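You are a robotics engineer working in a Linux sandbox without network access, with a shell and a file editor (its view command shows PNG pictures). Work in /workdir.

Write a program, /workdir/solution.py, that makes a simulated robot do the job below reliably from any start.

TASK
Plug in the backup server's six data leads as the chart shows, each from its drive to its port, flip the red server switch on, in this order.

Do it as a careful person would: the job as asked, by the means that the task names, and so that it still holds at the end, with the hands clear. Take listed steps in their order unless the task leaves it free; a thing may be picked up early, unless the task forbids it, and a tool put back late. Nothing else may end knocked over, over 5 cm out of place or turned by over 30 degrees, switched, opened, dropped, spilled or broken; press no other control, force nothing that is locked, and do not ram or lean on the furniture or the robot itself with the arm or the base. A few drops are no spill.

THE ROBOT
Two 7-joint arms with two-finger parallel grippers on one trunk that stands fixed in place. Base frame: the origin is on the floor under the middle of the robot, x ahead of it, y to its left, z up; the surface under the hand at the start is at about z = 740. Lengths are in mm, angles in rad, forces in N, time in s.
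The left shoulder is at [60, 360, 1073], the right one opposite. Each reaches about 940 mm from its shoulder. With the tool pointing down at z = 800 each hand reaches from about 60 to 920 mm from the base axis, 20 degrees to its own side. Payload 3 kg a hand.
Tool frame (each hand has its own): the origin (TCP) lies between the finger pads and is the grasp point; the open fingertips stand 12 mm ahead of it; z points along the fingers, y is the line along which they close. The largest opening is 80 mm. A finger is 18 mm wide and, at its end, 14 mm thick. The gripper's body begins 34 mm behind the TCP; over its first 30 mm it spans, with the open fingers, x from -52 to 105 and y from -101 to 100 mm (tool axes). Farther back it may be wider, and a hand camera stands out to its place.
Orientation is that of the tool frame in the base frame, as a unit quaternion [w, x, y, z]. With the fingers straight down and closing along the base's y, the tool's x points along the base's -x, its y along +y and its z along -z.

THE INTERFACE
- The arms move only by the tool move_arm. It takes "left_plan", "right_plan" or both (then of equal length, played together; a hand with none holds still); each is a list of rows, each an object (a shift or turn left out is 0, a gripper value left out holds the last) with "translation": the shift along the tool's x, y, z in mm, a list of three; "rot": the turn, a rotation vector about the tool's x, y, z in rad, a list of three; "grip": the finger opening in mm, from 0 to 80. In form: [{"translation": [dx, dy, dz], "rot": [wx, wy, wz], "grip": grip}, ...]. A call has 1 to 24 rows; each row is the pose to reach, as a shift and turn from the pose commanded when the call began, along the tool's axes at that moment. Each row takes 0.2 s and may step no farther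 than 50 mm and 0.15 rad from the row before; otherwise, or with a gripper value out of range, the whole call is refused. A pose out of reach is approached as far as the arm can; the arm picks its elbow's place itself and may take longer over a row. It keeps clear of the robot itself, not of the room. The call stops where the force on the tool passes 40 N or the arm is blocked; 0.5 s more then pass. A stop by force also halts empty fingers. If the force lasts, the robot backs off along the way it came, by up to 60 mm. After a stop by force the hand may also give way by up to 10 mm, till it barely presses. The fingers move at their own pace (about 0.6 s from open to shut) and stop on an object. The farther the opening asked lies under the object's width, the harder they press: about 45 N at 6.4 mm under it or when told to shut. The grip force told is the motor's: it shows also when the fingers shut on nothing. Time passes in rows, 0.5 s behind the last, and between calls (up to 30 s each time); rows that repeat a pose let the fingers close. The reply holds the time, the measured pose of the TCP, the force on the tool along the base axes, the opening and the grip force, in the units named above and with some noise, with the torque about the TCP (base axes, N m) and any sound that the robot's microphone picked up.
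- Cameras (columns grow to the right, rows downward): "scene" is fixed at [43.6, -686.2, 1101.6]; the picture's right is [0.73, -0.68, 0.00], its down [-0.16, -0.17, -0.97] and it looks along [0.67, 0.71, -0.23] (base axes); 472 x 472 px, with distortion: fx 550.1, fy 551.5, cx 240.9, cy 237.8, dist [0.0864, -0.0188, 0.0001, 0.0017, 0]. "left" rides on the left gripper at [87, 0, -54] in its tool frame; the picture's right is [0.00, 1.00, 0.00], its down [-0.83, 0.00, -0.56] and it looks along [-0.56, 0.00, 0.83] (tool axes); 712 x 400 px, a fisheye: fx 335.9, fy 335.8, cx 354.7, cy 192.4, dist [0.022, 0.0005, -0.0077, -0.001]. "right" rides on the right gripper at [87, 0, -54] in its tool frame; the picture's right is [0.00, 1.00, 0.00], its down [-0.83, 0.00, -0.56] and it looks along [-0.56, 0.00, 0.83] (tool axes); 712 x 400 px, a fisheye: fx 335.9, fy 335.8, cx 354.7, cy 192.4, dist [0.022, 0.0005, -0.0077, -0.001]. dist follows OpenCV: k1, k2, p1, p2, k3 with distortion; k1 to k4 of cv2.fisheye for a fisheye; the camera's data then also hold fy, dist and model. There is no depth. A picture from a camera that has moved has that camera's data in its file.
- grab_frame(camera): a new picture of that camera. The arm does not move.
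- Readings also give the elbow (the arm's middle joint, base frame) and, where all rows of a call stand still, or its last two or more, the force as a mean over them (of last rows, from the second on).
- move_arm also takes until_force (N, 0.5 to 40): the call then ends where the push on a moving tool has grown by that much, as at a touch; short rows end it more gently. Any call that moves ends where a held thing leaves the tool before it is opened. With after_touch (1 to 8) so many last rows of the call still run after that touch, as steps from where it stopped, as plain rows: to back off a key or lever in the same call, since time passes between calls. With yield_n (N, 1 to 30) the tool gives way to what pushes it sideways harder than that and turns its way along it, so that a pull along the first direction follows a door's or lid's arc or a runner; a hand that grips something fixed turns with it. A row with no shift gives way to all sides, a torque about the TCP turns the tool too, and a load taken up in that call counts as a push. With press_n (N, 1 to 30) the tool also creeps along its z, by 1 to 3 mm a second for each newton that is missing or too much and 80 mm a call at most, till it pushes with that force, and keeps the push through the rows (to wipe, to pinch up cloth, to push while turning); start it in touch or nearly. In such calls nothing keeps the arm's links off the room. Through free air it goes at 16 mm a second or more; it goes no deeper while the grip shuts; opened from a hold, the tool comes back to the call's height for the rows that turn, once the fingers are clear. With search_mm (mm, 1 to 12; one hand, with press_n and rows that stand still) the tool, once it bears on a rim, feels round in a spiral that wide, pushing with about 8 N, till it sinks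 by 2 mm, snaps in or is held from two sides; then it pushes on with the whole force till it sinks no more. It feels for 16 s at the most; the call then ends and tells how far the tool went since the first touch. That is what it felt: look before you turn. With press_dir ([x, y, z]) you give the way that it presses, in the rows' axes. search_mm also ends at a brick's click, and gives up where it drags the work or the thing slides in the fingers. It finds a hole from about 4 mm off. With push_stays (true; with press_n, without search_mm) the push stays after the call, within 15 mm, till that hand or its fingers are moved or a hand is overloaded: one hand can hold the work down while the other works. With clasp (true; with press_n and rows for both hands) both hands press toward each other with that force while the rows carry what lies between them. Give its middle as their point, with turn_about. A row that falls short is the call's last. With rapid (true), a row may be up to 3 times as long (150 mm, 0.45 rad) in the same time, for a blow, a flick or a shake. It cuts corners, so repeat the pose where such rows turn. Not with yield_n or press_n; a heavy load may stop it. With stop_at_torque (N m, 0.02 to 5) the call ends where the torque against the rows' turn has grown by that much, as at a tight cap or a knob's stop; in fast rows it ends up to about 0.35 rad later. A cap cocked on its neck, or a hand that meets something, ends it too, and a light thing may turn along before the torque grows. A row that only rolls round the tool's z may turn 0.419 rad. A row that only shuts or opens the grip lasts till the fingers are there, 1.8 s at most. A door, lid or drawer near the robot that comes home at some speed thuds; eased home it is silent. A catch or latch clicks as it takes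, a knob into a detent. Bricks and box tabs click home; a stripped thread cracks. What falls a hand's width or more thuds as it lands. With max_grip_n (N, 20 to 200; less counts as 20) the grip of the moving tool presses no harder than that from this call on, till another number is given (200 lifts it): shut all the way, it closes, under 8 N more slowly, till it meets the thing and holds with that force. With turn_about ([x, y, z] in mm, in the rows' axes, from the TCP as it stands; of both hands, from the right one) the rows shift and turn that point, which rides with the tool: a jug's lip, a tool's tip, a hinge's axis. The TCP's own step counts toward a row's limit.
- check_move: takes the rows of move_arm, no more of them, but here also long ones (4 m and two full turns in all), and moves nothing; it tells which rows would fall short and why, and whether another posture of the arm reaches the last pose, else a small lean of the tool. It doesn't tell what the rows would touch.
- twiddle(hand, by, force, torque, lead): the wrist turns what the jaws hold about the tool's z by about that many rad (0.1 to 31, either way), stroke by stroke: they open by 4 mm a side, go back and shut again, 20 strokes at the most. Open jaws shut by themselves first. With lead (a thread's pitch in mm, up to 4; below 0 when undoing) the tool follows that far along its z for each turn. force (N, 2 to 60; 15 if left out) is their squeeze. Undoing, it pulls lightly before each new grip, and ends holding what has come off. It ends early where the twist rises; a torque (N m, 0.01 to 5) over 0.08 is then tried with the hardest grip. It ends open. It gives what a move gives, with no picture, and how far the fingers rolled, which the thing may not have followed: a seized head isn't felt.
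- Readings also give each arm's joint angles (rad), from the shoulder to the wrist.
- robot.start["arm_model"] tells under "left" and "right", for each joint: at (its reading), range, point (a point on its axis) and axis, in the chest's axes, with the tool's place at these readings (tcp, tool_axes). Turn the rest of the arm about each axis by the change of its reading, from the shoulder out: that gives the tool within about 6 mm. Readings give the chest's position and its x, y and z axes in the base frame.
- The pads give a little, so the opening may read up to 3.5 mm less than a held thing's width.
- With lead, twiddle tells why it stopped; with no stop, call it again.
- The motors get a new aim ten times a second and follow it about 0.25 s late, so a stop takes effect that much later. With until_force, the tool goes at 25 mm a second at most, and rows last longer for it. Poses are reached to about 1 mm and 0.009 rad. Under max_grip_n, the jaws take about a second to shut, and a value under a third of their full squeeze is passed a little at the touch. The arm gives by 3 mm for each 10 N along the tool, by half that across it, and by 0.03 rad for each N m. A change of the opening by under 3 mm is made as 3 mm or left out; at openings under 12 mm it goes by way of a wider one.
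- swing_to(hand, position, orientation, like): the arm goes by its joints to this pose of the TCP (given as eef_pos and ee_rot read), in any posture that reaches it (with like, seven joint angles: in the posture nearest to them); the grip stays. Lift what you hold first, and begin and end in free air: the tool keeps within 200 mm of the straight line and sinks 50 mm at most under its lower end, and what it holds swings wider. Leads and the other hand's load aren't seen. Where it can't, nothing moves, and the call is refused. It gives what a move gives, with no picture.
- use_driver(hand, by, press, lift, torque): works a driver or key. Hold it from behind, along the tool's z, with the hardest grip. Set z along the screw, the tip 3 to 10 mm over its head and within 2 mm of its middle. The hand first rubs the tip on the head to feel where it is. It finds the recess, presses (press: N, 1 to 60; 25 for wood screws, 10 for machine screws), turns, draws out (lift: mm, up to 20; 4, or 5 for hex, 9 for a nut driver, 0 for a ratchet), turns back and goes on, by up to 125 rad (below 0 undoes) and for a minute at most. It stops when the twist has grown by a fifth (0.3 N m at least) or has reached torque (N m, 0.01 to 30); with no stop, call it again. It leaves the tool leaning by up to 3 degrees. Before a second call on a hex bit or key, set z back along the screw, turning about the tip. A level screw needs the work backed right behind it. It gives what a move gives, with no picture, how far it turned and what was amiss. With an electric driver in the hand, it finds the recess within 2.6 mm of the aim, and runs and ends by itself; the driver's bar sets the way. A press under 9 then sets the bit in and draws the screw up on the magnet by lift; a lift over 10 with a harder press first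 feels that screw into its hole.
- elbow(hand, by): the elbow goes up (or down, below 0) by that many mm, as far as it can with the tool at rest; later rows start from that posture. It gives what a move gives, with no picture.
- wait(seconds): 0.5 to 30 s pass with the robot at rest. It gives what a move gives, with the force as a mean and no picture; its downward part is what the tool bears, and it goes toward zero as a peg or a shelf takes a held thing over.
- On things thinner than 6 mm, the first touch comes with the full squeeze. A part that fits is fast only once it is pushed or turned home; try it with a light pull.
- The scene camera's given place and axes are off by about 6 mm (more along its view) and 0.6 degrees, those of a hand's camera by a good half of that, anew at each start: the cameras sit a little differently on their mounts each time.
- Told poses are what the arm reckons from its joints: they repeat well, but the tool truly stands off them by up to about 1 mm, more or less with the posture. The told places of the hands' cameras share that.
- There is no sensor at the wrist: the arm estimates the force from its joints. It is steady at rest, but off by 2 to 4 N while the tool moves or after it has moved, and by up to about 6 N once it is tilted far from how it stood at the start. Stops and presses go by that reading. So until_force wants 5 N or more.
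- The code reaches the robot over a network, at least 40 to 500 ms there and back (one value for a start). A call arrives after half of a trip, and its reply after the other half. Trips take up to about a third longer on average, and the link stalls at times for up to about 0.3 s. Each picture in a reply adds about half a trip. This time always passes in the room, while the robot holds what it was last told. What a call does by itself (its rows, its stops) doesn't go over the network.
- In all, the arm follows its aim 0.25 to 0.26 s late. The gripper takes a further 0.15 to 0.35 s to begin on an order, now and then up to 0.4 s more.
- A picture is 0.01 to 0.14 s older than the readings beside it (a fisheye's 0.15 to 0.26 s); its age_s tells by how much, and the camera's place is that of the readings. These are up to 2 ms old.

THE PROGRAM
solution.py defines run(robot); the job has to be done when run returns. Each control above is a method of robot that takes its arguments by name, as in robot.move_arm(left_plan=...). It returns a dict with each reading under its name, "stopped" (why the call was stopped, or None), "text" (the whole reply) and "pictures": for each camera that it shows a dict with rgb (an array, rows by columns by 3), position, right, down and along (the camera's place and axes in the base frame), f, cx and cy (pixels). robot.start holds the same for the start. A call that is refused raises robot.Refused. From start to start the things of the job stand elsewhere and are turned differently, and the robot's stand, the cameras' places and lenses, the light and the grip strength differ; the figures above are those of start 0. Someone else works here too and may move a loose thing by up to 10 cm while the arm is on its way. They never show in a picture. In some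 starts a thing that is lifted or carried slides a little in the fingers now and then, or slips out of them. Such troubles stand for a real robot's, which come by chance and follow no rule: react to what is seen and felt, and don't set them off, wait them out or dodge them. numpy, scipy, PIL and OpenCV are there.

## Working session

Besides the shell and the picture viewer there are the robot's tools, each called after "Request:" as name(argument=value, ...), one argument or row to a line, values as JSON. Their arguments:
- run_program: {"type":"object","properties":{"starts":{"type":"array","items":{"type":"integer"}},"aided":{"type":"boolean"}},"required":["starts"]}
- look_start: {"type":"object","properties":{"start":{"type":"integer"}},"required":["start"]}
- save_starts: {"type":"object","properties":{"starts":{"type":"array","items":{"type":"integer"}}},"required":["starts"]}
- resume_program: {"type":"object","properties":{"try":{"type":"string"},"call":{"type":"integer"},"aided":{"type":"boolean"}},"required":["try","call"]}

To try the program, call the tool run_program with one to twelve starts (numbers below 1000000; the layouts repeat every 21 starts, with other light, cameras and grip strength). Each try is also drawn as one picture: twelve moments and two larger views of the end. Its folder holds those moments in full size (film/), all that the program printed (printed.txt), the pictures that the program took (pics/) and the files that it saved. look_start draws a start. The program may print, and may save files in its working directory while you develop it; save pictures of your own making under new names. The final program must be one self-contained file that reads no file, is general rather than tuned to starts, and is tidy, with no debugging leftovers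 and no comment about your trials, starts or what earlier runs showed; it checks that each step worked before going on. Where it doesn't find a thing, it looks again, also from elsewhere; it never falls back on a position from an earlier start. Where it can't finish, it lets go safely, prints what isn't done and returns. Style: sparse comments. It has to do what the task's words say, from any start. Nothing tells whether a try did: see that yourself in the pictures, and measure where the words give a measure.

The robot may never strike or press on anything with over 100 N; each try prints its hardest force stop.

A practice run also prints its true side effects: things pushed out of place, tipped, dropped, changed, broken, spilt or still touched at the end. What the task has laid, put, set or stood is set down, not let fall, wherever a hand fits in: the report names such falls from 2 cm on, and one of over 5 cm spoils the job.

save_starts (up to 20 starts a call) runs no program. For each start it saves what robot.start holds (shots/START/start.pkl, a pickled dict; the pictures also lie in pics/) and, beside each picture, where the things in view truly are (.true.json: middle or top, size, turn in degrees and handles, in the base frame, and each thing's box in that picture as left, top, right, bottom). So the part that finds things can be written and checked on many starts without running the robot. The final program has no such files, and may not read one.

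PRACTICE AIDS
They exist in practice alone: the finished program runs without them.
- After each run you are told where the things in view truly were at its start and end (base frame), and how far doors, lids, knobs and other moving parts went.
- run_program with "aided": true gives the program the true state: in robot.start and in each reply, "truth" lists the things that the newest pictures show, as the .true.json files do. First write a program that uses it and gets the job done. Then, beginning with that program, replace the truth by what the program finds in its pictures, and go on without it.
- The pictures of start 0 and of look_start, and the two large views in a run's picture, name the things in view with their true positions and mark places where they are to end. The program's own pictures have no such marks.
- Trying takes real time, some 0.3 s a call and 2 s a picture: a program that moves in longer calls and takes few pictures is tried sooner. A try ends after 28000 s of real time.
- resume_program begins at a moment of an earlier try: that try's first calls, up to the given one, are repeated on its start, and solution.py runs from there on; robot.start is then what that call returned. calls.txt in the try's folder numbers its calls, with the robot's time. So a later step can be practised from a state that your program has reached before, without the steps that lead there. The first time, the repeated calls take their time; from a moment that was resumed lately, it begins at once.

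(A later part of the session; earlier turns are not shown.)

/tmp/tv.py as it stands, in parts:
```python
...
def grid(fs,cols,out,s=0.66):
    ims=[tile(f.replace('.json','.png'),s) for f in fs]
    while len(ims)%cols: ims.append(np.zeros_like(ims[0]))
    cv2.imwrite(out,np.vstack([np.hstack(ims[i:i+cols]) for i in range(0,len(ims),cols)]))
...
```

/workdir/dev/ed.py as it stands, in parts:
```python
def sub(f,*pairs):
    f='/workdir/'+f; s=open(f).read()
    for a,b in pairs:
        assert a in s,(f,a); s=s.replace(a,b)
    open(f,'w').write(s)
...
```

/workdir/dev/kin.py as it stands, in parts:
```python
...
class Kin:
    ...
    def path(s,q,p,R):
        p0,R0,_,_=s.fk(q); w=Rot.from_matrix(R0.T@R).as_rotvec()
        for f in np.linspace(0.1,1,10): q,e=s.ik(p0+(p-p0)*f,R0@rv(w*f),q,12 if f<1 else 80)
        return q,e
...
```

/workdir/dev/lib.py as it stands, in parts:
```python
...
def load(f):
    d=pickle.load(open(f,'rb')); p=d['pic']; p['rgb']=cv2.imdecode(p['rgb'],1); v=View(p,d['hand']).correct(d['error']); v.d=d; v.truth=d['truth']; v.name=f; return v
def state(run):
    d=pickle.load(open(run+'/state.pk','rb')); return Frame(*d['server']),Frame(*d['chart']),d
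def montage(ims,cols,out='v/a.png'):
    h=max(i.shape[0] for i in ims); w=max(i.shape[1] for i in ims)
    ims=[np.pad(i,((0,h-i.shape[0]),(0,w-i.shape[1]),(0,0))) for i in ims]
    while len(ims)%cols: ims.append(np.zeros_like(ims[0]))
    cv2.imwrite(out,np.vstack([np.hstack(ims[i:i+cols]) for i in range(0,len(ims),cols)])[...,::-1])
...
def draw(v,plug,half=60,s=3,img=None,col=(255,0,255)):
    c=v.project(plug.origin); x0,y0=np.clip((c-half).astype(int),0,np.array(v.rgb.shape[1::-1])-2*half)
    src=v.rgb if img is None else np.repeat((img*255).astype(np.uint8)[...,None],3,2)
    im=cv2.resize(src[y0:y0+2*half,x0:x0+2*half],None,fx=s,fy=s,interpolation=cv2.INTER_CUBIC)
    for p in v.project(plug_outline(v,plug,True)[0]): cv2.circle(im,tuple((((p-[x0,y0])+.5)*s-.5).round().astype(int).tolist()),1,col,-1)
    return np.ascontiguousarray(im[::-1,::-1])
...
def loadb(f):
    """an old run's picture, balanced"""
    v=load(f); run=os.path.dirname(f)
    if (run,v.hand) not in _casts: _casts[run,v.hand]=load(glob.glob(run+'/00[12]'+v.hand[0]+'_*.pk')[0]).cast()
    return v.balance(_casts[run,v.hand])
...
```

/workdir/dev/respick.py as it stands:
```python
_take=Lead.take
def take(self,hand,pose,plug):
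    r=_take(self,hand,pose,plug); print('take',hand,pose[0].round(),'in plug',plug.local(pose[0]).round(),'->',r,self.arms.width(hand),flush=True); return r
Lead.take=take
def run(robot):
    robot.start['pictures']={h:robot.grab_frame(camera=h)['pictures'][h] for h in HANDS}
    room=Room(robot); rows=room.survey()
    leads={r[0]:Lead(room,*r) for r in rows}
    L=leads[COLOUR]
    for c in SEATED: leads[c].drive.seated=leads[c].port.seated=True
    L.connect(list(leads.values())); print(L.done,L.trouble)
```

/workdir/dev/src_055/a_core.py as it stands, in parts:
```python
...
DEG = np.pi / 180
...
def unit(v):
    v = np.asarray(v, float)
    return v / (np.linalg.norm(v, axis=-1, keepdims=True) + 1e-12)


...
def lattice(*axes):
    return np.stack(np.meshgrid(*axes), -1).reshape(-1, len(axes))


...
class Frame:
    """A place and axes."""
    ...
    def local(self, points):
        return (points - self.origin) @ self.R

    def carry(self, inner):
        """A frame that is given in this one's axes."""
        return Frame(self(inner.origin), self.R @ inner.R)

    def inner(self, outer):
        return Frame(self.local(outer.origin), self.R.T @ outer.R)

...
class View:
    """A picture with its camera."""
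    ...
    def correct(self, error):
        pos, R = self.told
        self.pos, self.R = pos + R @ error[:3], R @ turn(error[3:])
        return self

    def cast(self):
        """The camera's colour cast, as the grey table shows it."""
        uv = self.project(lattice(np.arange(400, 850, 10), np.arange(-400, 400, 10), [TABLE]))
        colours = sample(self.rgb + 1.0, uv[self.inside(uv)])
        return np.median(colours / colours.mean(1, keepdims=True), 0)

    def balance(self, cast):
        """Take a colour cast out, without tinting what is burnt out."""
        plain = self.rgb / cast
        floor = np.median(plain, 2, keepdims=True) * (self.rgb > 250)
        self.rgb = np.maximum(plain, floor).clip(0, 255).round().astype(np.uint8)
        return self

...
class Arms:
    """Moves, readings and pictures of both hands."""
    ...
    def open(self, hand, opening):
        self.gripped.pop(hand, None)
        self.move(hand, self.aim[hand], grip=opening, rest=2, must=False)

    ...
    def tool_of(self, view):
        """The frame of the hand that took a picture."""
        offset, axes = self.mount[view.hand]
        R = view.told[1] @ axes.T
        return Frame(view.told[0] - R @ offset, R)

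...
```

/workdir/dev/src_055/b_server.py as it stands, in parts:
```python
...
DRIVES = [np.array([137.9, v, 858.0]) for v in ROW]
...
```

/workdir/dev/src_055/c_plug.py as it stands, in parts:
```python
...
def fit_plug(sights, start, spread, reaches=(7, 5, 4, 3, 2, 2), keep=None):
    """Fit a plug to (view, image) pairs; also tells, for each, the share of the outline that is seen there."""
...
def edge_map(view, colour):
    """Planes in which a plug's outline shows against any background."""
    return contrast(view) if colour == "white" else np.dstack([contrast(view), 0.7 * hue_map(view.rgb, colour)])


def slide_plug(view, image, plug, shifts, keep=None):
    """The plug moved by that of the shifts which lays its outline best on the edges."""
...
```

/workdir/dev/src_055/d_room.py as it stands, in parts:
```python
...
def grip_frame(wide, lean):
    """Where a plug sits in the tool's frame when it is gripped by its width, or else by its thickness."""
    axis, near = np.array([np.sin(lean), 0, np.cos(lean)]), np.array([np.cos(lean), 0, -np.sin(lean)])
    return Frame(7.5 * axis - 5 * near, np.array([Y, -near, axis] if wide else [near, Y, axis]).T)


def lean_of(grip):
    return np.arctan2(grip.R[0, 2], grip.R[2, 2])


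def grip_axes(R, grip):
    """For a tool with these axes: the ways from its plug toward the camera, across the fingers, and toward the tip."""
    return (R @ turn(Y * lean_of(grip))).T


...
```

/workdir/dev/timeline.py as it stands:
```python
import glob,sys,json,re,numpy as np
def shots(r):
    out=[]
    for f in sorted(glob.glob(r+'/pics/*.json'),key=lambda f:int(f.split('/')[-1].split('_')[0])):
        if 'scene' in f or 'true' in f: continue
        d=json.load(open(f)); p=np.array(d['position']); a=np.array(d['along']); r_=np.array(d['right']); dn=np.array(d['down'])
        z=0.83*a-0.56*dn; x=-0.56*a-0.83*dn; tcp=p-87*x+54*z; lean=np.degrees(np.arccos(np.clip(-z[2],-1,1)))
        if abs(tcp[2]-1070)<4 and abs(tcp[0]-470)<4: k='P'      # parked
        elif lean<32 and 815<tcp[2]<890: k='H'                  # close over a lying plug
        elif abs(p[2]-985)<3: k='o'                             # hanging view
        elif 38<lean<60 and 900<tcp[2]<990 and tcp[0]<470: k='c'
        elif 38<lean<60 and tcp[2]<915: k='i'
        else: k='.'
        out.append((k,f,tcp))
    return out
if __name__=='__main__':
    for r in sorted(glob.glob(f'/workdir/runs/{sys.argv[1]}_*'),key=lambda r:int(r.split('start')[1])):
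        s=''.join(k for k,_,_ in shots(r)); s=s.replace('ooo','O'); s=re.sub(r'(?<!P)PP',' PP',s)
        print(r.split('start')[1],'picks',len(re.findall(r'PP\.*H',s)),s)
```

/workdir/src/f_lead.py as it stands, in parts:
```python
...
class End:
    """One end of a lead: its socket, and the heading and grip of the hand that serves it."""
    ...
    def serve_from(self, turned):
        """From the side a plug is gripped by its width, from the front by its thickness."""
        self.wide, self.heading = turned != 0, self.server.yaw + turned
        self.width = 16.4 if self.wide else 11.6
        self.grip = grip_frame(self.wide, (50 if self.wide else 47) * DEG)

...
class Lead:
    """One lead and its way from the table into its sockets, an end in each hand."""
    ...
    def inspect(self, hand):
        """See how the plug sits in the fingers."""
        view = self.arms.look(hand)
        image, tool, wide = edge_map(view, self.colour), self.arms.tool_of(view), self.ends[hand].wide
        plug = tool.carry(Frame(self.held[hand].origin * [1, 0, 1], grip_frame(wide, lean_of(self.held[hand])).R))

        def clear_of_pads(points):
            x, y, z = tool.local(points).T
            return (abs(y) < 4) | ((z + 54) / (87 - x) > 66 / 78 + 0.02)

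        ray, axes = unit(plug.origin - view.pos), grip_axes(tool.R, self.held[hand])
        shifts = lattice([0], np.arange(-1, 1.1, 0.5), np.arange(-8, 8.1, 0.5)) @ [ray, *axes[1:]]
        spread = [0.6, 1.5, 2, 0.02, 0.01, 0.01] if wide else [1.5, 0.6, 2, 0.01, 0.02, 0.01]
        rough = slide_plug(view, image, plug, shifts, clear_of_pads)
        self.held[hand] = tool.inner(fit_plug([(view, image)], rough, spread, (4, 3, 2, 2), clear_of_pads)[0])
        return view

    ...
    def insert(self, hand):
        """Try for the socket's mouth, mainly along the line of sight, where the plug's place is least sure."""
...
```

View /workdir/v/a.png

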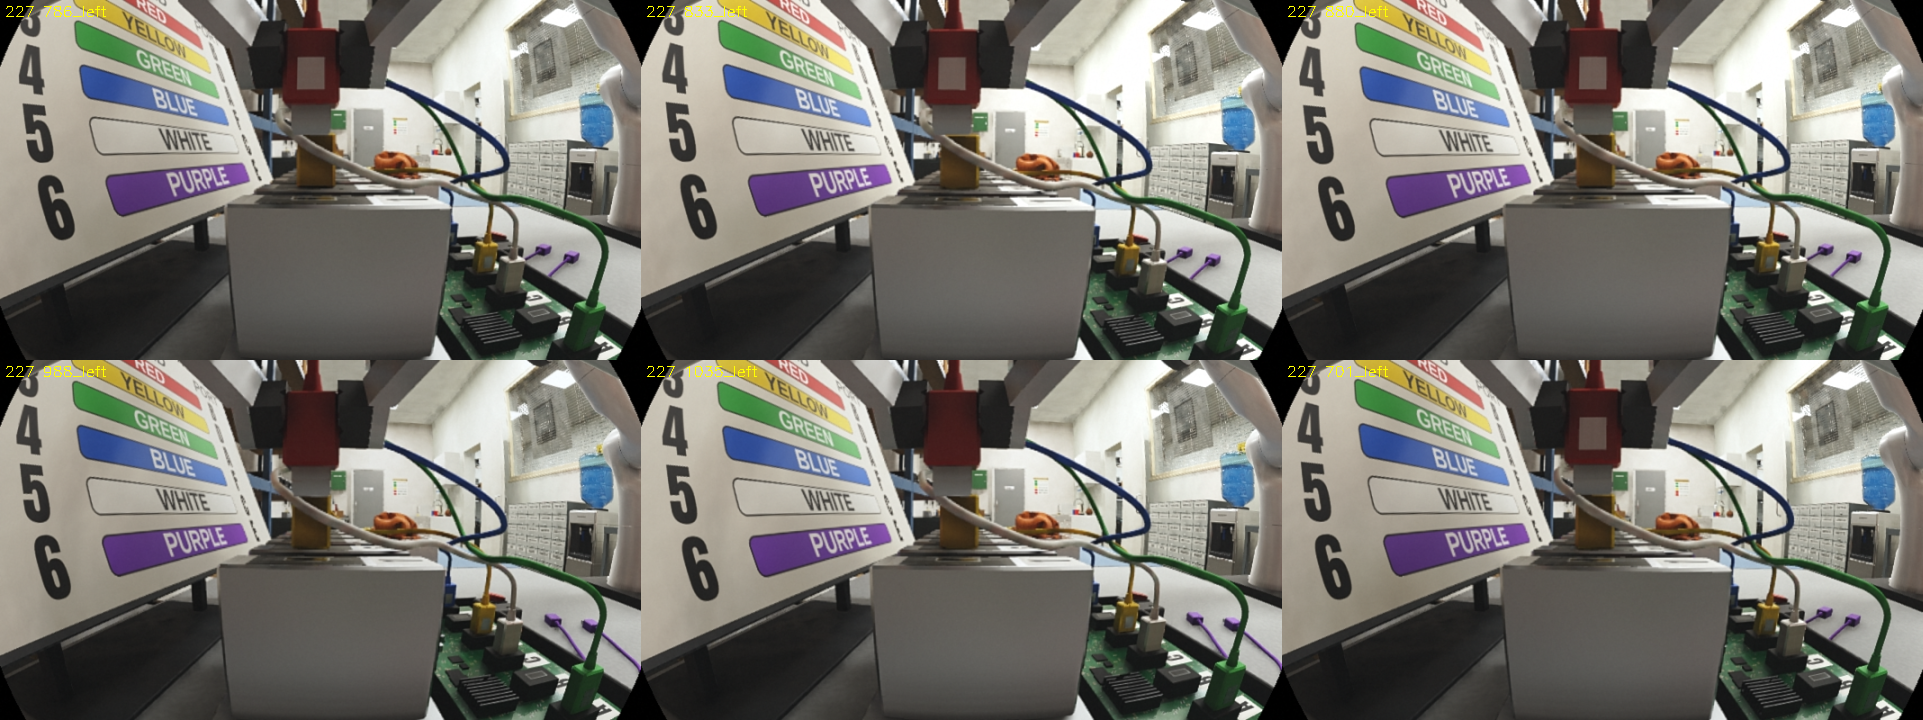

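```bash
cd /workdir; cat > /tmp/in58.py <<'EOF'
exec(open('/workdir/dev/lib.py').read())
sys.path.insert(0,'/workdir/dev'); from timeline import shots
def harness(run,err,colour,hand,wide):
    a=Arms.__new__(Arms); d=json.load(open(sorted(glob.glob(f'runs/{run}/pics/000_{hand}.json'))[0])); d['rgb']=np.zeros((400,712,3),np.uint8); v=View(d)
    import re
    a.mount={hand:MOUNT}
    L=Lead.__new__(Lead); L.arms=a; L.colour=colour; L.held={}; e=End(Frame(np.zeros(3),np.eye(3)),DRIVES[0]); e.serve_from(1.0 if wide else 0); L.ends={hand:e}
    return L
EOF
cat runs/055_start227/pics/000_left.json; echo; head -3 runs/055_start227/calls.txt; python3 - <<'EOF'
import sys; sys.path.insert(0,'/workdir/dev')
from timeline import *
for r,lo,hi in (('058_start227',770,840),('055_start227',685,705)):
    print([(k,f.split('/')[-1][:-5],t.round().astype(int).tolist()) for k,f,t in shots('/workdir/runs/'+r) if lo<int(f.split('/')[-1].split('_')[0])<hi])
EOF
ls shots | head -30; cat dev/rec.py | head -60
```

```text
{"position": [390.3, 194.0, 1177.9], "right": [0.0018, 1.0, -0.0002], "down": [0.826, -0.0015, 0.5636], "along": [0.5636, -0.0013, -0.826], "f": 335.9, "cx": 354.7, "cy": 192.4, "fy": 335.8, "dist": [0.022, 0.0005, -0.0077, -0.001], "model": "fisheye", "age_s": 0.228}
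1 0.2 s grab_frame
2 0.7 s grab_frame
3 3.5 s swing_to
[('o', '771_left', [416, 92, 1005]), ('.', '774_left', [420, 42, 926]), ('.', '776_left', [402, 1, 935]), ('.', '778_left', [402, 1, 935]), ('.', '783_left', [749, 61, 1017]), ('.', '784_right', [703, -148, 1039]), ('i', '786_left', [748, 62, 907]), ('.', '788_left', [745, 91, 933]), ('o', '801_left', [478, 52, 1005]), ('o', '804_left', [451, 79, 1005]), ('o', '807_left', [416, 92, 1005]), ('o', '812_left', [478, 52, 1005]), ('o', '815_left', [451, 78, 1005]), ('o', '818_left', [416, 92, 1005]), ('.', '821_left', [420, 42, 926]), ('.', '823_left', [400, 3, 936]), ('.', '825_left', [400, 3, 936]), ('.', '830_left', [750, 63, 1017]), ('.', '831_right', [704, -148, 1039]), ('i', '833_left', [750, 62, 908]), ('.', '835_left', [746, 93, 933])]
[('o', '686_left', [416, 92, 1005]), ('.', '689_left', [420, 44, 926]), ('.', '691_left', [402, 5, 936]), ('.', '693_left', [402, 5, 936]), ('.', '698_left', [748, 60, 1017]), ('.', '699_right', [703, -149, 1040]), ('i', '701_left', [747, 60, 908])]
0
1
10
11
12
13
14
15
16
17
18
19
2
3
4
5
6
7
8
9
import pickle as _pk, time as _time, traceback as _tb
np.set_printoptions(precision=1,suppress=True,linewidth=200)
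_n=[0]; TAG=['']; TRUTH=[None]; COL=['']; LAST=[None]
CAP=[2400]
_log=open('log.txt','w',buffering=1)
def note(*a): _log.write('   # '+' '.join(map(str,a))+'\n')
def _look(self,hand):
    r=self.robot.grab_frame(camera=hand); p=dict(r['pictures'][hand]); v=View(p,hand).balance(self.cast[hand]).correct(self.error[hand])
    p['rgb']=cv2.imencode('.png',v.rgb)[1]; _n[0]+=1; TRUTH[0]=v.truth=r.get('truth'); v.name=f'{_n[0]:03d}{hand[0]}_{COL[0][:1]}{TAG[0]}'
    L=LAST[0]; held={h:(f.origin,f.R) for h,f in L.held.items()} if L else {}
    _pk.dump(dict(pic=p,hand=hand,error=self.error[hand],truth=v.truth,poses={h:self.pose(h) for h in HANDS},widths={h:self.width(h) for h in HANDS},time=self.read['time'],colour=COL[0],held=held,spot=L.spot if L else None,wide={h:e.wide for h,e in L.ends.items()} if L else None),open(v.name+'.pk','wb'))
    return v
Arms.look=_look
def things(name): return [t for t in TRUTH[0] or [] if t['name']==name]
def versus(plug):
    ts=things(COL[0]+' plug')
    if not ts: return 'no truth'
    c=plug(0.5*Z); t=min(ts,key=lambda t:np.linalg.norm(t['centre']-c)); w=plug.R[:,0]
    return f"d{(c-t['centre']).round(1)} yaw{wrap(np.arctan2(w[1],w[0])-t['yaw']*DEG,np.pi)/DEG:.0f} tilt{np.arccos(np.clip(-plug.R[2,2],-1,1))/DEG:.0f}/{t['tilt']}"
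_call=Arms.call; _calls=[0]
def _logged(self,name,**a):
    if self.read['time']>CAP[0]: raise KeyError('dev cap')
    try: return _call(self,name,**a)
    finally:
        r=self.read; hs=[h for h in HANDS if h+'_plan' in a or a.get('hand')==h]
        extra=[l for l in r['text'].split('\n') if not l.startswith(('left_','right_','chest','time','left joints','right joints'))]
        for h in hs or ['']:
            if h:
                p,R=self.pose(h)
                _log.write(f"{r['time']:6.1f} {COL[0][:1]}{TAG[0]} {name[:4]} {h[0]} p{p.round().astype(int)} hd{heading_of(R)/DEG:.0f} ln{np.arccos(np.clip(-R[2,2],-1,1))/DEG:.0f} w{self.width(h)} F{np.round(r[h+'_wrist_force']).astype(int)} el{np.round(r[h+'_elbow']).astype(int)} q{np.round(r[h+'_joint angles'],1)} {' | '.join(extra)}\n")
            else: _log.write(f"{r['time']:6.1f} {TAG[0]} {name} {' | '.join(extra)}\n")
Arms.call=_logged
def _tagged(cls,name):
    f=getattr(cls,name)
    def g(self,*a,**k):
        old=TAG[0]; TAG[0]=name
        if cls is Lead: COL[0]=self.colour; LAST[0]=self
        if name=='leave' and a[0]==self.driver and not self.drive.wide:
            self.arms.look(self.porter); cv2.imwrite(f'{_n[0]:03d}_scene.png',self.arms.robot.grab_frame(camera='scene')['pictures']['scene']['rgb'][...,::-1])
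        if name=='connect': note('LEAD',self.colour)
        try:
            r=f(self,*a,**k)
            if name=='hanging': note('HANG',_n[0],(r[0].origin-self.spot).round(),versus(r[0]),'bend',r[1].round())
            if name=='inspect':
                h=a[0]; off=self.ends[h].grip.inner(self.held[h]); note('HELD',_n[0],h,'off',off.origin.round(1),'lean',round(np.arctan2(self.held[h].R[0,2],self.held[h].R[2,2])/DEG),'w',self.arms.width(h),self.ready(h),versus(self.arms.tool_of(r).carry(self.held[h])))
            if name=='twist_for': note('TWIST',round(r/DEG))
            if name=='between_fingers': note('AROUND',_n[0],'moved',(grip_axes(self.arms.aim[a[0]][1],self.ends[a[0]].grip)@(r.origin-a[1].origin)).round(1),versus(r))
            if name=='press': note('PRESS',a[0],{x:round(y,2) for x,y in k.items()},r,'depth',round(self.depth(a[0]),1))
            if name=='on_table': note('TABLE',_n[0],[(round(float(s),2),p.origin[:2].round().tolist(),versus(p)) for s,p in r[:3]])
            if name=='port_offset': note('PORT',r.round(1))
            if name=='shown': note('SHOWN',self.colour,a[0].socket,r)
            if name=='survey':
                _pk.dump(dict(server=(self.server.origin,self.server.R),chart=(self.chart.origin,self.chart.R),error=self.arms.error,mount=self.arms.mount,cast=self.arms.cast,rows=r),open('state.pk','wb'))
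            return r
        except Setback as e:
            if not hasattr(e,'seen'): e.seen=1; note('SETBACK',name,e)
            raise
        finally: TAG[0]=old
    setattr(cls,name,g)
for _name in [n for n in 'on_table search home_in pick draw_out hoist hanging twist_for between_fingers catch inspect let_hang to_drive to_port press port_offset insert rise leave withdraw unplug shown set_down connect'.split() if hasattr(Lead,n)]: _tagged(Lead,_name)
```

Request:
save_starts(
  starts=[227],
)

```text
shots/227: start.pkl, pics/000_scene.true.json, pics/000_right.true.json, pics/000_left.true.json
```

```bash
cd /workdir; cat > /tmp/in58.py <<'EOF'
exec(open('/workdir/dev/lib.py').read())
st=pickle.load(open('shots/227/start.pkl','rb'))
class Rb: start=st
a=Arms(Rb)
ERR={'055':np.r_[-3.1,-1.9,6.5,np.array([0.2,0.4,-0.4])*DEG],'058':np.r_[-1.6,-1.9,7.3,np.array([0.2,0.5,-0.3])*DEG]}
L=Lead.__new__(Lead); L.arms=a; L.colour='red'; L.held={}; e=End(Frame(np.zeros(3),np.eye(3)),DRIVES[0]); e.serve_from(1.0); L.ends={'left':e}
def get(run,n,err):
    f=f'runs/{run}_start227/pics/{n}_left.png'; d=json.load(open(f[:-4]+'.json')); d['rgb']=np.ascontiguousarray(cv2.imread(f)[...,::-1])
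    return View(d,'left').balance(a.cast['left']).correct(ERR[err])
ims=[]
if __name__=='__main__':
  for run,ns in (('055',(693,701)),('058',(778,786,788)),('058',(825,833,835)),('058',(988,990))):
    for err in ('055','058'):
        L.held['left']=e.grip; out=[]
        for i,n in enumerate(ns):
            v=get(run,n,err); a.look=lambda h:v; before=L.held['left']; L.inspect('left'); off=e.grip.inner(L.held['left']); out.append((n,off.origin.round(1).tolist(),round(np.degrees(np.arccos(min(off.R[2,2],1))),1)))
            if err==run: ims.append(draw(v,a.tool_of(v).carry(L.held['left']),75,3))
            if i==1: L.held['left']=before
        print(run,'calib',err,out)
  montage(ims,5)
EOF
python3 /tmp/in58.py
```

```text
055 calib 055 [(693, [0.4, -0.4, -0.0], np.float64(0.3)), (701, [0.4, -0.6, 0.3], np.float64(0.3))]
055 calib 058 [(693, [1.9, -0.0, 0.1], np.float64(0.4)), (701, [1.8, -1.2, 6.0], np.float64(0.3))]
058 calib 055 [(778, [0.5, -0.5, 0.1], np.float64(0.1)), (786, [0.4, -1.1, 0.3], np.float64(0.2)), (788, [0.4, -1.1, 0.4], np.float64(0.1))]
058 calib 058 [(778, [-0.3, -0.4, 0.2], np.float64(0.2)), (786, [1.8, -0.3, 5.1], np.float64(0.3)), (788, [0.2, -0.6, 9.2], np.float64(0.4))]
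058 calib 055 [(825, [0.3, -0.6, 0.1], np.float64(0.1)), (833, [0.4, -0.9, 0.4], np.float64(0.1)), (835, [0.4, -1.2, 0.2], np.float64(0.2))]
058 calib 058 [(825, [1.9, 0.1, 0.2], np.float64(0.2)), (833, [-0.5, 0.2, 5.9], np.float64(0.5)), (835, [2.0, -0.5, 0.3], np.float64(0.2))]
058 calib 055 [(988, [0.4, -0.7, 0.8], np.float64(0.0)), (990, [0.4, -0.9, 0.9], np.float64(0.1))]
058 calib 058 [(988, [-0.4, 1.7, 6.7], np.float64(0.1)), (990, [1.2, 2.4, 9.2], np.float64(0.2))]
```

View /workdir/v/a.png

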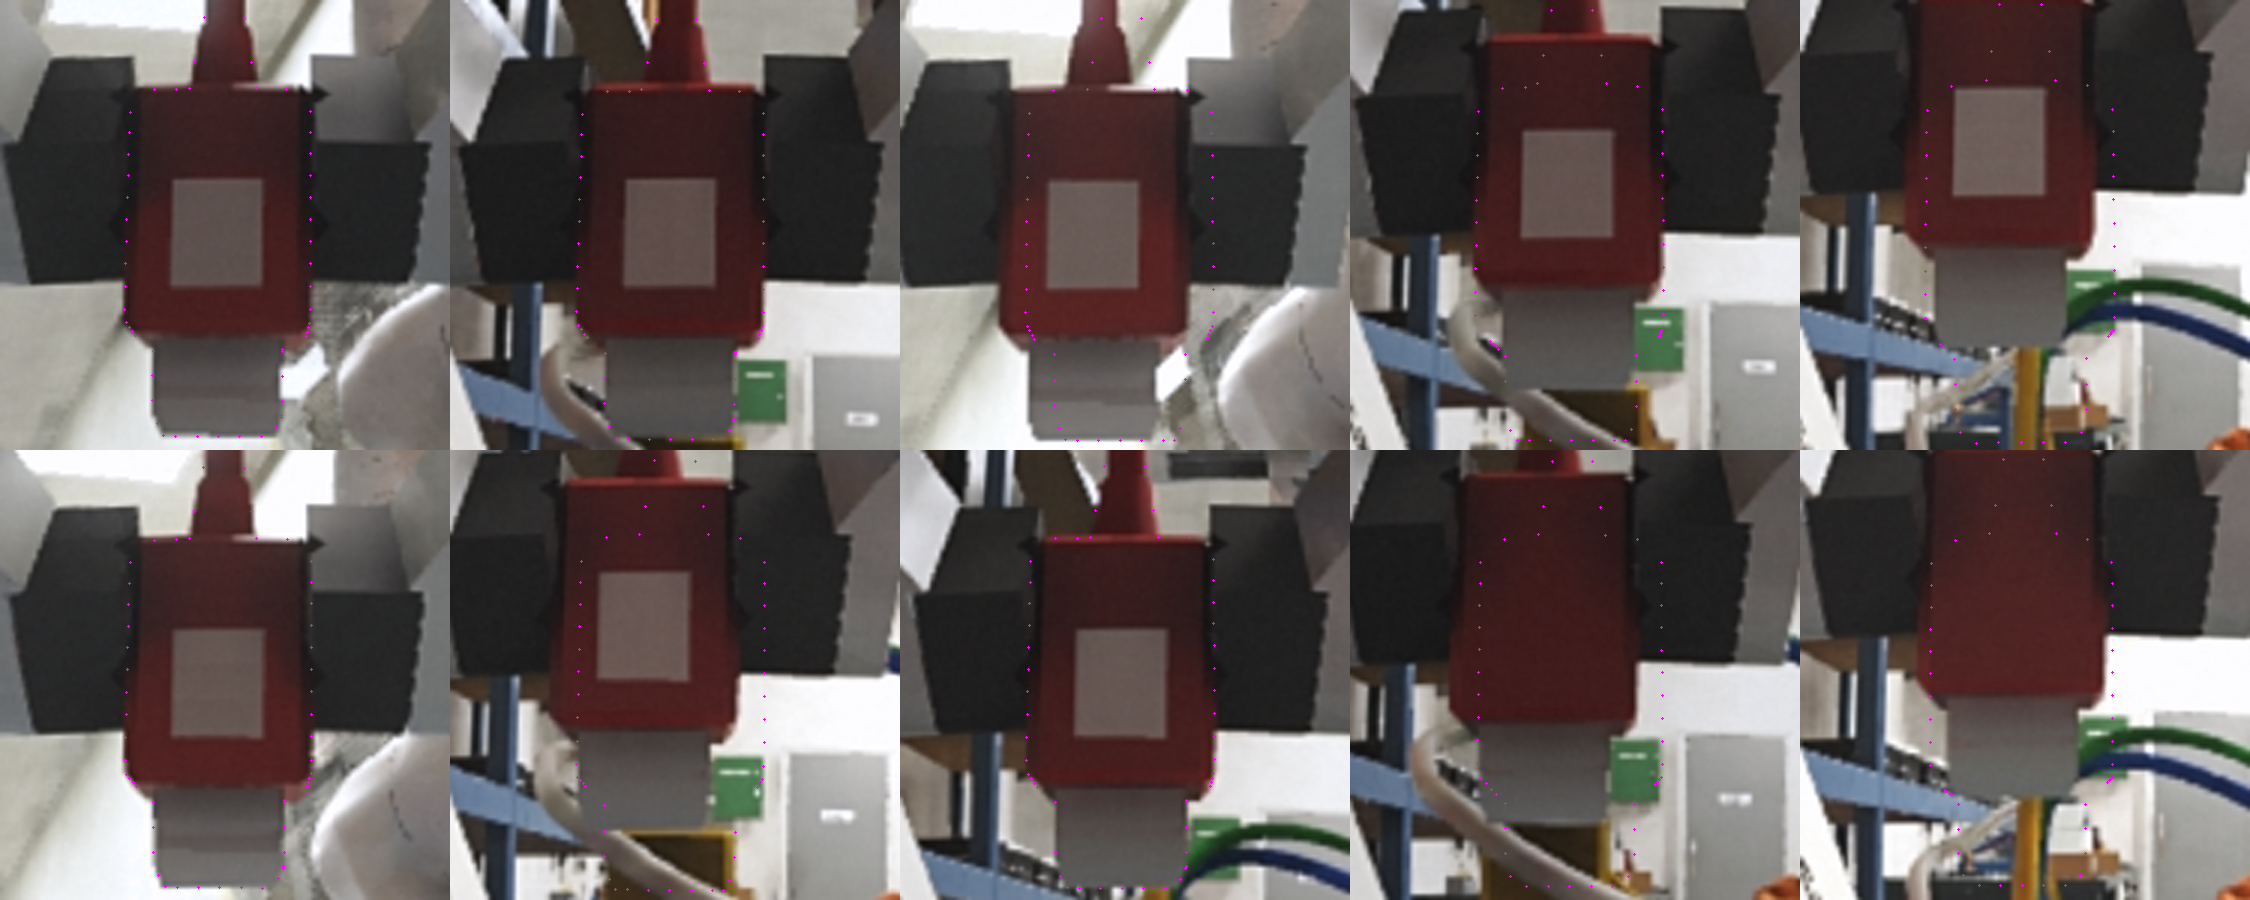

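```bash
cd /workdir; cat > /tmp/insp.py <<'EOF'
exec(open('/workdir/dev/lib.py').read())
def inspect(view,colour,tool,held,wide,span,toll):
    image=edge_map(view,colour)
    plug = tool.carry(Frame(held.origin * [1, 0, 1], grip_frame(wide, lean_of(held)).R))
    def clear_of_pads(points):
        x, y, z = tool.local(points).T
        return (abs(y) < 4) | ((z + 54) / (87 - x) > 66 / 78 + 0.02)
    ray, axes = unit(plug.origin - view.pos), grip_axes(tool.R, held)
    shifts = lattice([0], np.arange(-span, span+.1, 0.5), np.arange(-8, 8.1, 0.5)) @ [ray, *axes[1:]]
    spread = [0.6, 1.5, 2, 0.02, 0.01, 0.01] if wide else [1.5, 0.6, 2, 0.01, 0.02, 0.01]
    rough = slide_plug(view, image, plug, shifts, clear_of_pads)
    return tool.inner(fit_plug([(view, image)], rough, spread, (4, 3, 2, 2), clear_of_pads)[0])
part=int(sys.argv[1]); out=[]
fs=sorted(f for r in ('047','048','049','052','053') for f in glob.glob(f'runs/{r}_*/*inspect.pk'))[part::2]
for f in fs:
    run=os.path.dirname(f)
    try: s,c,d=state(run)
    except Exception: continue
    v=load(f) if '053' in run else loadb(f); h=v.hand
    if h not in v.d['held'] or v.d['widths'][h]<9: continue
    a=Arms.__new__(Arms); a.mount=d['mount']; tool=a.tool_of(v); held=Frame(*v.d['held'][h]); wide=v.d['wide'][h]; col=v.d['colour']; e0=np.array(v.d['error'])
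    ts=[t for t in v.truth or [] if t['name']==col+' plug']
    r=dict(f=f,wide=wide,col=col,run=run,hand=h)
    for off in (0,-1.5,1.5):
        v.correct(e0+[off,0,0,0,0,0])
        for span in (1,2,3):
            g=inspect(v,col,tool,held,wide,span,0); r[off,span]=grip_frame(wide,lean_of(held)).local(g.origin)
            if off==0 and ts:
                p=tool.carry(g); cc=p(0.5*Z); t=min(ts,key=lambda t:np.linalg.norm(t['centre']-cc)); r['t',span]=(cc-t['centre'])@p.R
    out.append(r)
pickle.dump(out,open(f'/tmp/insp{part}.pk','wb'))
EOF
rm -f /tmp/insp?.pk; (python3 /tmp/insp.py 0 > /tmp/i0.log 2>&1 &) ; python3 /tmp/insp.py 1; sleep 15; cat /tmp/i0.log; cat > /tmp/insp2.py <<'EOF'
import pickle,numpy as np
np.set_printoptions(precision=2,suppress=True,linewidth=170)
o=sum([pickle.load(open(f'/tmp/insp{i}.pk','rb')) for i in (0,1)],[]); print(len(o))
lat=lambda r,k:r[k][0 if r['wide'] else 1]
g={}
for r in o: g.setdefault((r['run'],r['hand']),[]).append(lat(r,(0,3)))
m=np.array([np.median(v) for v in g.values()]); print('per run+hand lateral median: n',len(m),'pcts',np.percentile(abs(m),[50,90,97,100]))
for span in (1,2,3):
    ts=np.array([r['t',span] for r in o if ('t',span) in r]); ts=ts[np.linalg.norm(ts,axis=1)<30]
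    print('span',span,'vs truth n',len(ts),'|dz|>2:',(abs(ts[:,2])>2).sum(),'std',ts.std(0),end=' | ')
    for off in (0,-1.5,1.5):
        dz=np.array([r[off,span][2]-r[0,1][2] for r in o]); dl=np.array([abs(lat(r,(off,span))-lat(r,(0,1)))-abs(off) for r in o])
        print(f'off {off}: dz>2 {(abs(dz)>2).sum()} lat>0.7 {(abs(dl)>0.7).sum()}',end='; ')
    print()
for r in o:
    if np.abs(r[0,3]-r[0,1]).max()>1: print(r['f'][5:],r['wide'],r[0,1],r[0,2],r[0,3],r.get(('t',1)),r.get(('t',3)))
EOF
python3 /tmp/insp2.py
```

```text
1243
per run+hand lateral median: n 100 pcts [0.32 0.67 0.96 1.35]
span 1 vs truth n 1084 |dz|>2: 72 std [1.66 1.3  1.23] | off 0: dz>2 0 lat>0.7 0; off -1.5: dz>2 102 lat>0.7 57; off 1.5: dz>2 100 lat>0.7 45; 
span 2 vs truth n 1084 |dz|>2: 72 std [1.66 1.3  1.23] | off 0: dz>2 0 lat>0.7 0; off -1.5: dz>2 4 lat>0.7 3; off 1.5: dz>2 4 lat>0.7 2; 
span 3 vs truth n 1084 |dz|>2: 72 std [1.66 1.3  1.23] | off 0: dz>2 0 lat>0.7 0; off -1.5: dz>2 2 lat>0.7 3; off 1.5: dz>2 3 lat>0.7 3; 
```

```bash
cd /workdir; python3 - <<'EOF'
exec(open('dev/ed.py').read())
sub('src/f_lead.py',("shifts = lattice([0], np.arange(-1, 1.1, 0.5), np.arange(-8, 8.1, 0.5))","shifts = lattice([0], np.arange(-3, 3.1, 0.5), np.arange(-8, 8.1, 0.5))"))
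EOF
diff -r src dev/src_055; cat src/*.py > solution.py; echo "COLOUR='red'; SEATED=['blue','white','green','yellow']" >> solution.py; cat dev/respick.py >> solution.py
```

```text
diff -r src/f_lead.py dev/src_055/f_lead.py
90c90
<                           if seen > min(share - 0.15, 0.65) and 12 < np.linalg.norm(other.origin - plug.origin) < 90]
---
>                           if seen > 0.65 and 12 < np.linalg.norm(other.origin - plug.origin) < 90]
338c338
<         shifts = lattice([0], np.arange(-3, 3.1, 0.5), np.arange(-8, 8.1, 0.5)) @ [ray, *axes[1:]]
---
>         shifts = lattice([0], np.arange(-1, 1.1, 0.5), np.arange(-8, 8.1, 0.5)) @ [ray, *axes[1:]]
```

Request:
resume_program(
  try="055_start227",
  call=511,
)

```text
start 227: the program ran to its end; ended at 1542 s after 363 calls; force stops 0; side effects: none; picture: runs/060_start227/film.png
truly, at the start (base frame, mm): red data lead middle [651.0, 130.0, 744.0]; red plug middle [574.0, 208.0, 746.0], turned -124.0 degrees; red plug middle [548.0, 168.0, 746.0], turned -123.0 degrees; yellow data lead middle [708.0, -391.0, 743.0]; yellow plug middle [609.0, -345.0, 746.0], turned -102.0 degrees; yellow plug middle [599.0, -392.0, 746.0], turned -102.0 degrees; green data lead middle [707.0, 401.0, 743.0]; green plug middle [606.0, 442.0, 746.0], turned -99.0 degrees; green plug middle [598.0, 395.0, 746.0], turned -99.0 degrees; blue data lead middle [719.0, -524.0, 743.0]; blue plug middle [622.0, -474.0, 746.0], turned -105.0 degrees; blue plug middle [610.0, -520.0, 746.0], turned -105.0 degrees; white data lead middle [589.0, 208.0, 743.0]; white plug middle [502.0, 274.0, 746.0], turned -115.0 degrees; white plug middle [482.0, 230.0, 746.0], turned -115.0 degrees; purple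 data lead middle [531.0, -152.0, 743.0]
truly, at the end (base frame, mm): red data lead middle [518.0, 62.0, 766.0]; red plug middle [414.0, 57.0, 759.0], turned -77.0 degrees; red plug middle [416.0, 55.0, 747.0], turned -95.0 degrees; yellow data lead middle [718.0, -72.0, 878.0]; yellow plug middle [753.0, 17.0, 870.0], turned -174.0 degrees; yellow plug middle [624.0, -77.0, 792.0], turned 7.0 degrees; green data lead middle [673.0, -33.0, 879.0]; green plug middle [757.0, -23.0, 870.0], turned -175.0 degrees; green plug middle [611.0, 42.0, 792.0], turned 5.0 degrees; blue data lead middle [679.0, -58.0, 876.0]; blue plug middle [633.0, -157.0, 792.0], turned 8.0 degrees; blue plug middle [761.0, -63.0, 870.0], turned 8.0 degrees; white data lead middle [722.0, -23.0, 874.0]; white plug middle [620.0, -37.0, 792.0], turned -173.0 degrees; white plug middle [766.0, -102.0, 870.0], turned 7.0 degrees; purple data lead middle [531.0, -152.0, 743.0]
take left [552. 168. 755.] in plug [0. 9. 0.] -> False 25.1
take left [584. 147. 754.] in plug [  0.   7. -38.] -> True 3.0
take left [427.  53. 755.] in plug [ 0.  9. -0.] -> False 24.7
take left [418.  52. 755.] in plug [ 0.  9. 12.] -> False 25.1
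take left [437.  58. 755.] in plug [ -0.   9. -12.] -> False 24.7
False the red plug was not seen from close by
```

```bash
cd /workdir; cp dev/solution_055.py solution.py; python3 dev/timeline.py 059
```

```text
(no output)
```

```bash
cd /workdir; cmp solution.py dev/solution_055.py && echo "solution.py = verified 055"; ls runs | tail -3; python3 dev/timeline.py 060; python3 - <<'EOF'
import sys; sys.path.insert(0,'/tmp')
from tv import *
sh=shots('/workdir/runs/060_start227')
hs=[(k,f,t) for k,f,t in sh if k=='H']
print([(f.split('/')[-1][:-5],t.round().astype(int).tolist()) for k,f,t in hs])
grid([f for k,f,t in hs][:16],4,'/workdir/v/a.png',0.7)
EOF
awk '{printf "%s %s %s | ", $1,$2,$4} NR%8==0{print ""}' runs/060_start227/calls.txt | sed -n 78,95p; awk '{printf "%s %s %s | ", $1,$2,$4} NR%8==0{print ""}' runs/055_start227/calls.txt | sed -n 70,74p
```

```text
solution.py = verified 055
057_start231
058_start227
060_start227
227 picks 4  PPPPPP.......... PP......HHHHHOOOOOOOOO PP...HHHH PP......HHHHHH PP......HHHH
[('632_left', [550, 170, 835]), ('636_left', [584, 147, 833]), ('639_left', [553, 168, 875]), ('645_left', [553, 167, 835]), ('648_left', [584, 147, 833]), ('790_left', [462, 58, 833]), ('792_left', [462, 58, 833]), ('794_left', [462, 59, 874]), ('796_left', [462, 58, 833]), ('839_left', [472, 55, 835]), ('855_left', [408, 45, 835]), ('858_left', [434, 50, 875]), ('864_left', [427, 54, 835]), ('870_left', [418, 53, 835]), ('873_left', [439, 60, 835]), ('920_left', [449, 80, 833]), ('922_left', [449, 80, 833]), ('924_left', [449, 80, 873]), ('926_left', [450, 80, 833])]
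617 1064.9 move_arm | 618 1065.2 grab_frame | 619 1067.8 swing_to | 620 1068.8 move_arm | 621 1069.1 grab_frame | 622 1070.8 swing_to | 623 1071.8 move_arm | 624 1072.2 grab_frame | 
625 1073.9 swing_to | 626 1074.9 move_arm | 627 1075.3 grab_frame | 628 1077.2 move_arm | 629 1091.1 move_arm | 630 1094.9 swing_to | 631 1095.2 check_move | 632 1099.1 swing_to | 
633 1100.1 move_arm | 634 1102.1 swing_to | 635 1103.1 move_arm | 636 1103.5 grab_frame | 637 1105.2 swing_to | 638 1106.2 move_arm | 639 1106.5 grab_frame | 640 1108.3 swing_to | 
641 1109.3 move_arm | 642 1109.6 grab_frame | 643 1112.2 swing_to | 644 1113.2 move_arm | 645 1113.6 grab_frame | 646 1115.3 swing_to | 647 1116.3 move_arm | 648 1116.6 grab_frame | 
649 1118.4 swing_to | 650 1119.4 move_arm | 651 1119.7 grab_frame | 652 1122.3 swing_to | 653 1123.3 move_arm | 654 1123.7 grab_frame | 655 1125.4 swing_to | 656 1126.4 move_arm | 
657 1126.7 grab_frame | 658 1128.5 swing_to | 659 1129.5 move_arm | 660 1129.9 grab_frame | 661 1131.9 move_arm | 662 1145.7 move_arm | 663 1149.5 swing_to | 664 1149.8 check_move | 
665 1153.7 swing_to | 666 1154.8 move_arm | 667 1156.6 swing_to | 668 1157.6 move_arm | 669 1158.0 grab_frame | 670 1159.7 swing_to | 671 1160.7 move_arm | 672 1161.0 grab_frame | 
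673 1162.8 swing_to | 674 1163.8 move_arm | 675 1164.1 grab_frame | 676 1166.7 swing_to | 677 1167.7 move_arm | 678 1168.0 grab_frame | 679 1169.7 swing_to | 680 1170.8 move_arm | 
681 1171.1 grab_frame | 682 1172.8 swing_to | 683 1173.8 move_arm | 684 1174.2 grab_frame | 685 1176.8 swing_to | 686 1177.8 move_arm | 687 1178.1 grab_frame | 688 1179.8 swing_to | 
689 1180.8 move_arm | 690 1181.2 grab_frame | 691 1182.9 swing_to | 692 1183.9 move_arm | 693 1184.2 grab_frame | 694 1186.2 move_arm | 695 1200.1 move_arm | 696 1203.9 swing_to | 
697 1207.5 move_arm | 698 1217.6 move_arm | 699 1219.6 move_arm | 700 1221.0 move_arm | 701 1233.2 move_arm | 702 1245.0 move_arm | 703 1246.3 swing_to | 704 1247.7 move_arm | 
705 1249.3 move_arm | 706 1250.3 swing_to | 707 1250.7 check_move | 708 1251.7 swing_to | 709 1252.7 swing_to | 710 1253.0 grab_frame | 711 1254.3 grab_frame | 712 1256.7 swing_to | 
713 1257.7 move_arm | 714 1258.0 grab_frame | 715 1260.4 swing_to | 716 1262.0 swing_to | 717 1263.1 move_arm | 718 1263.4 grab_frame | 719 1265.8 swing_to | 720 1268.2 swing_to | 
721 1269.2 move_arm | 722 1269.5 grab_frame | 723 1272.8 swing_to | 724 1273.3 check_move | 725 1275.7 swing_to | 726 1277.1 move_arm | 727 1279.3 move_arm | 728 1279.6 grab_frame | 
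729 1281.9 move_arm | 730 1282.3 grab_frame | 731 1284.6 move_arm | 732 1284.9 grab_frame | 733 1287.2 move_arm | 734 1287.5 grab_frame | 735 1290.0 move_arm | 736 1300.5 move_arm | 
737 1311.3 move_arm | 738 1313.0 swing_to | 739 1314.4 move_arm | 740 1316.0 move_arm | 741 1317.0 swing_to | 742 1317.3 check_move | 743 1318.4 swing_to | 744 1319.4 swing_to | 
745 1319.7 grab_frame | 746 1320.9 grab_frame | 747 1323.3 swing_to | 748 1324.3 move_arm | 749 1324.6 grab_frame | 750 1327.0 swing_to | 751 1328.5 swing_to | 752 1329.5 move_arm | 
753 1329.8 grab_frame | 754 1332.3 swing_to | 755 1334.7 swing_to | 756 1335.7 move_arm | 757 1336.0 grab_frame | 758 1339.2 swing_to | 759 1341.6 swing_to | 760 1342.6 move_arm | 
553 966.0 move_arm | 554 966.3 grab_frame | 555 967.9 check_move | 556 969.5 move_arm | 557 972.2 move_arm | 558 974.0 move_arm | 559 975.7 move_arm | 560 976.0 grab_frame | 
561 977.7 check_move | 562 979.7 move_arm | 563 982.3 move_arm | 564 984.1 move_arm | 565 985.1 move_arm | 566 995.6 move_arm | 567 1000.0 move_arm | 568 1002.6 move_arm | 
569 1006.5 swing_to | 570 1008.0 move_arm | 571 1010.0 swing_to | 572 1011.0 move_arm | 573 1011.3 grab_frame | 574 1013.0 swing_to | 575 1014.0 move_arm | 576 1014.4 grab_frame | 
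577 1016.1 swing_to | 578 1017.2 move_arm | 579 1017.5 grab_frame | 580 1021.1 move_arm | 581 1023.9 move_arm | 582 1026.0 swing_to | 583 1027.0 move_arm | 584 1027.3 grab_frame | 
585 1029.0 swing_to | 586 1030.0 move_arm | 587 1030.4 grab_frame | 588 1032.1 swing_to | 589 1033.1 move_arm | 590 1033.4 grab_frame | 591 1035.8 swing_to | 592 1036.9 move_arm | 
```

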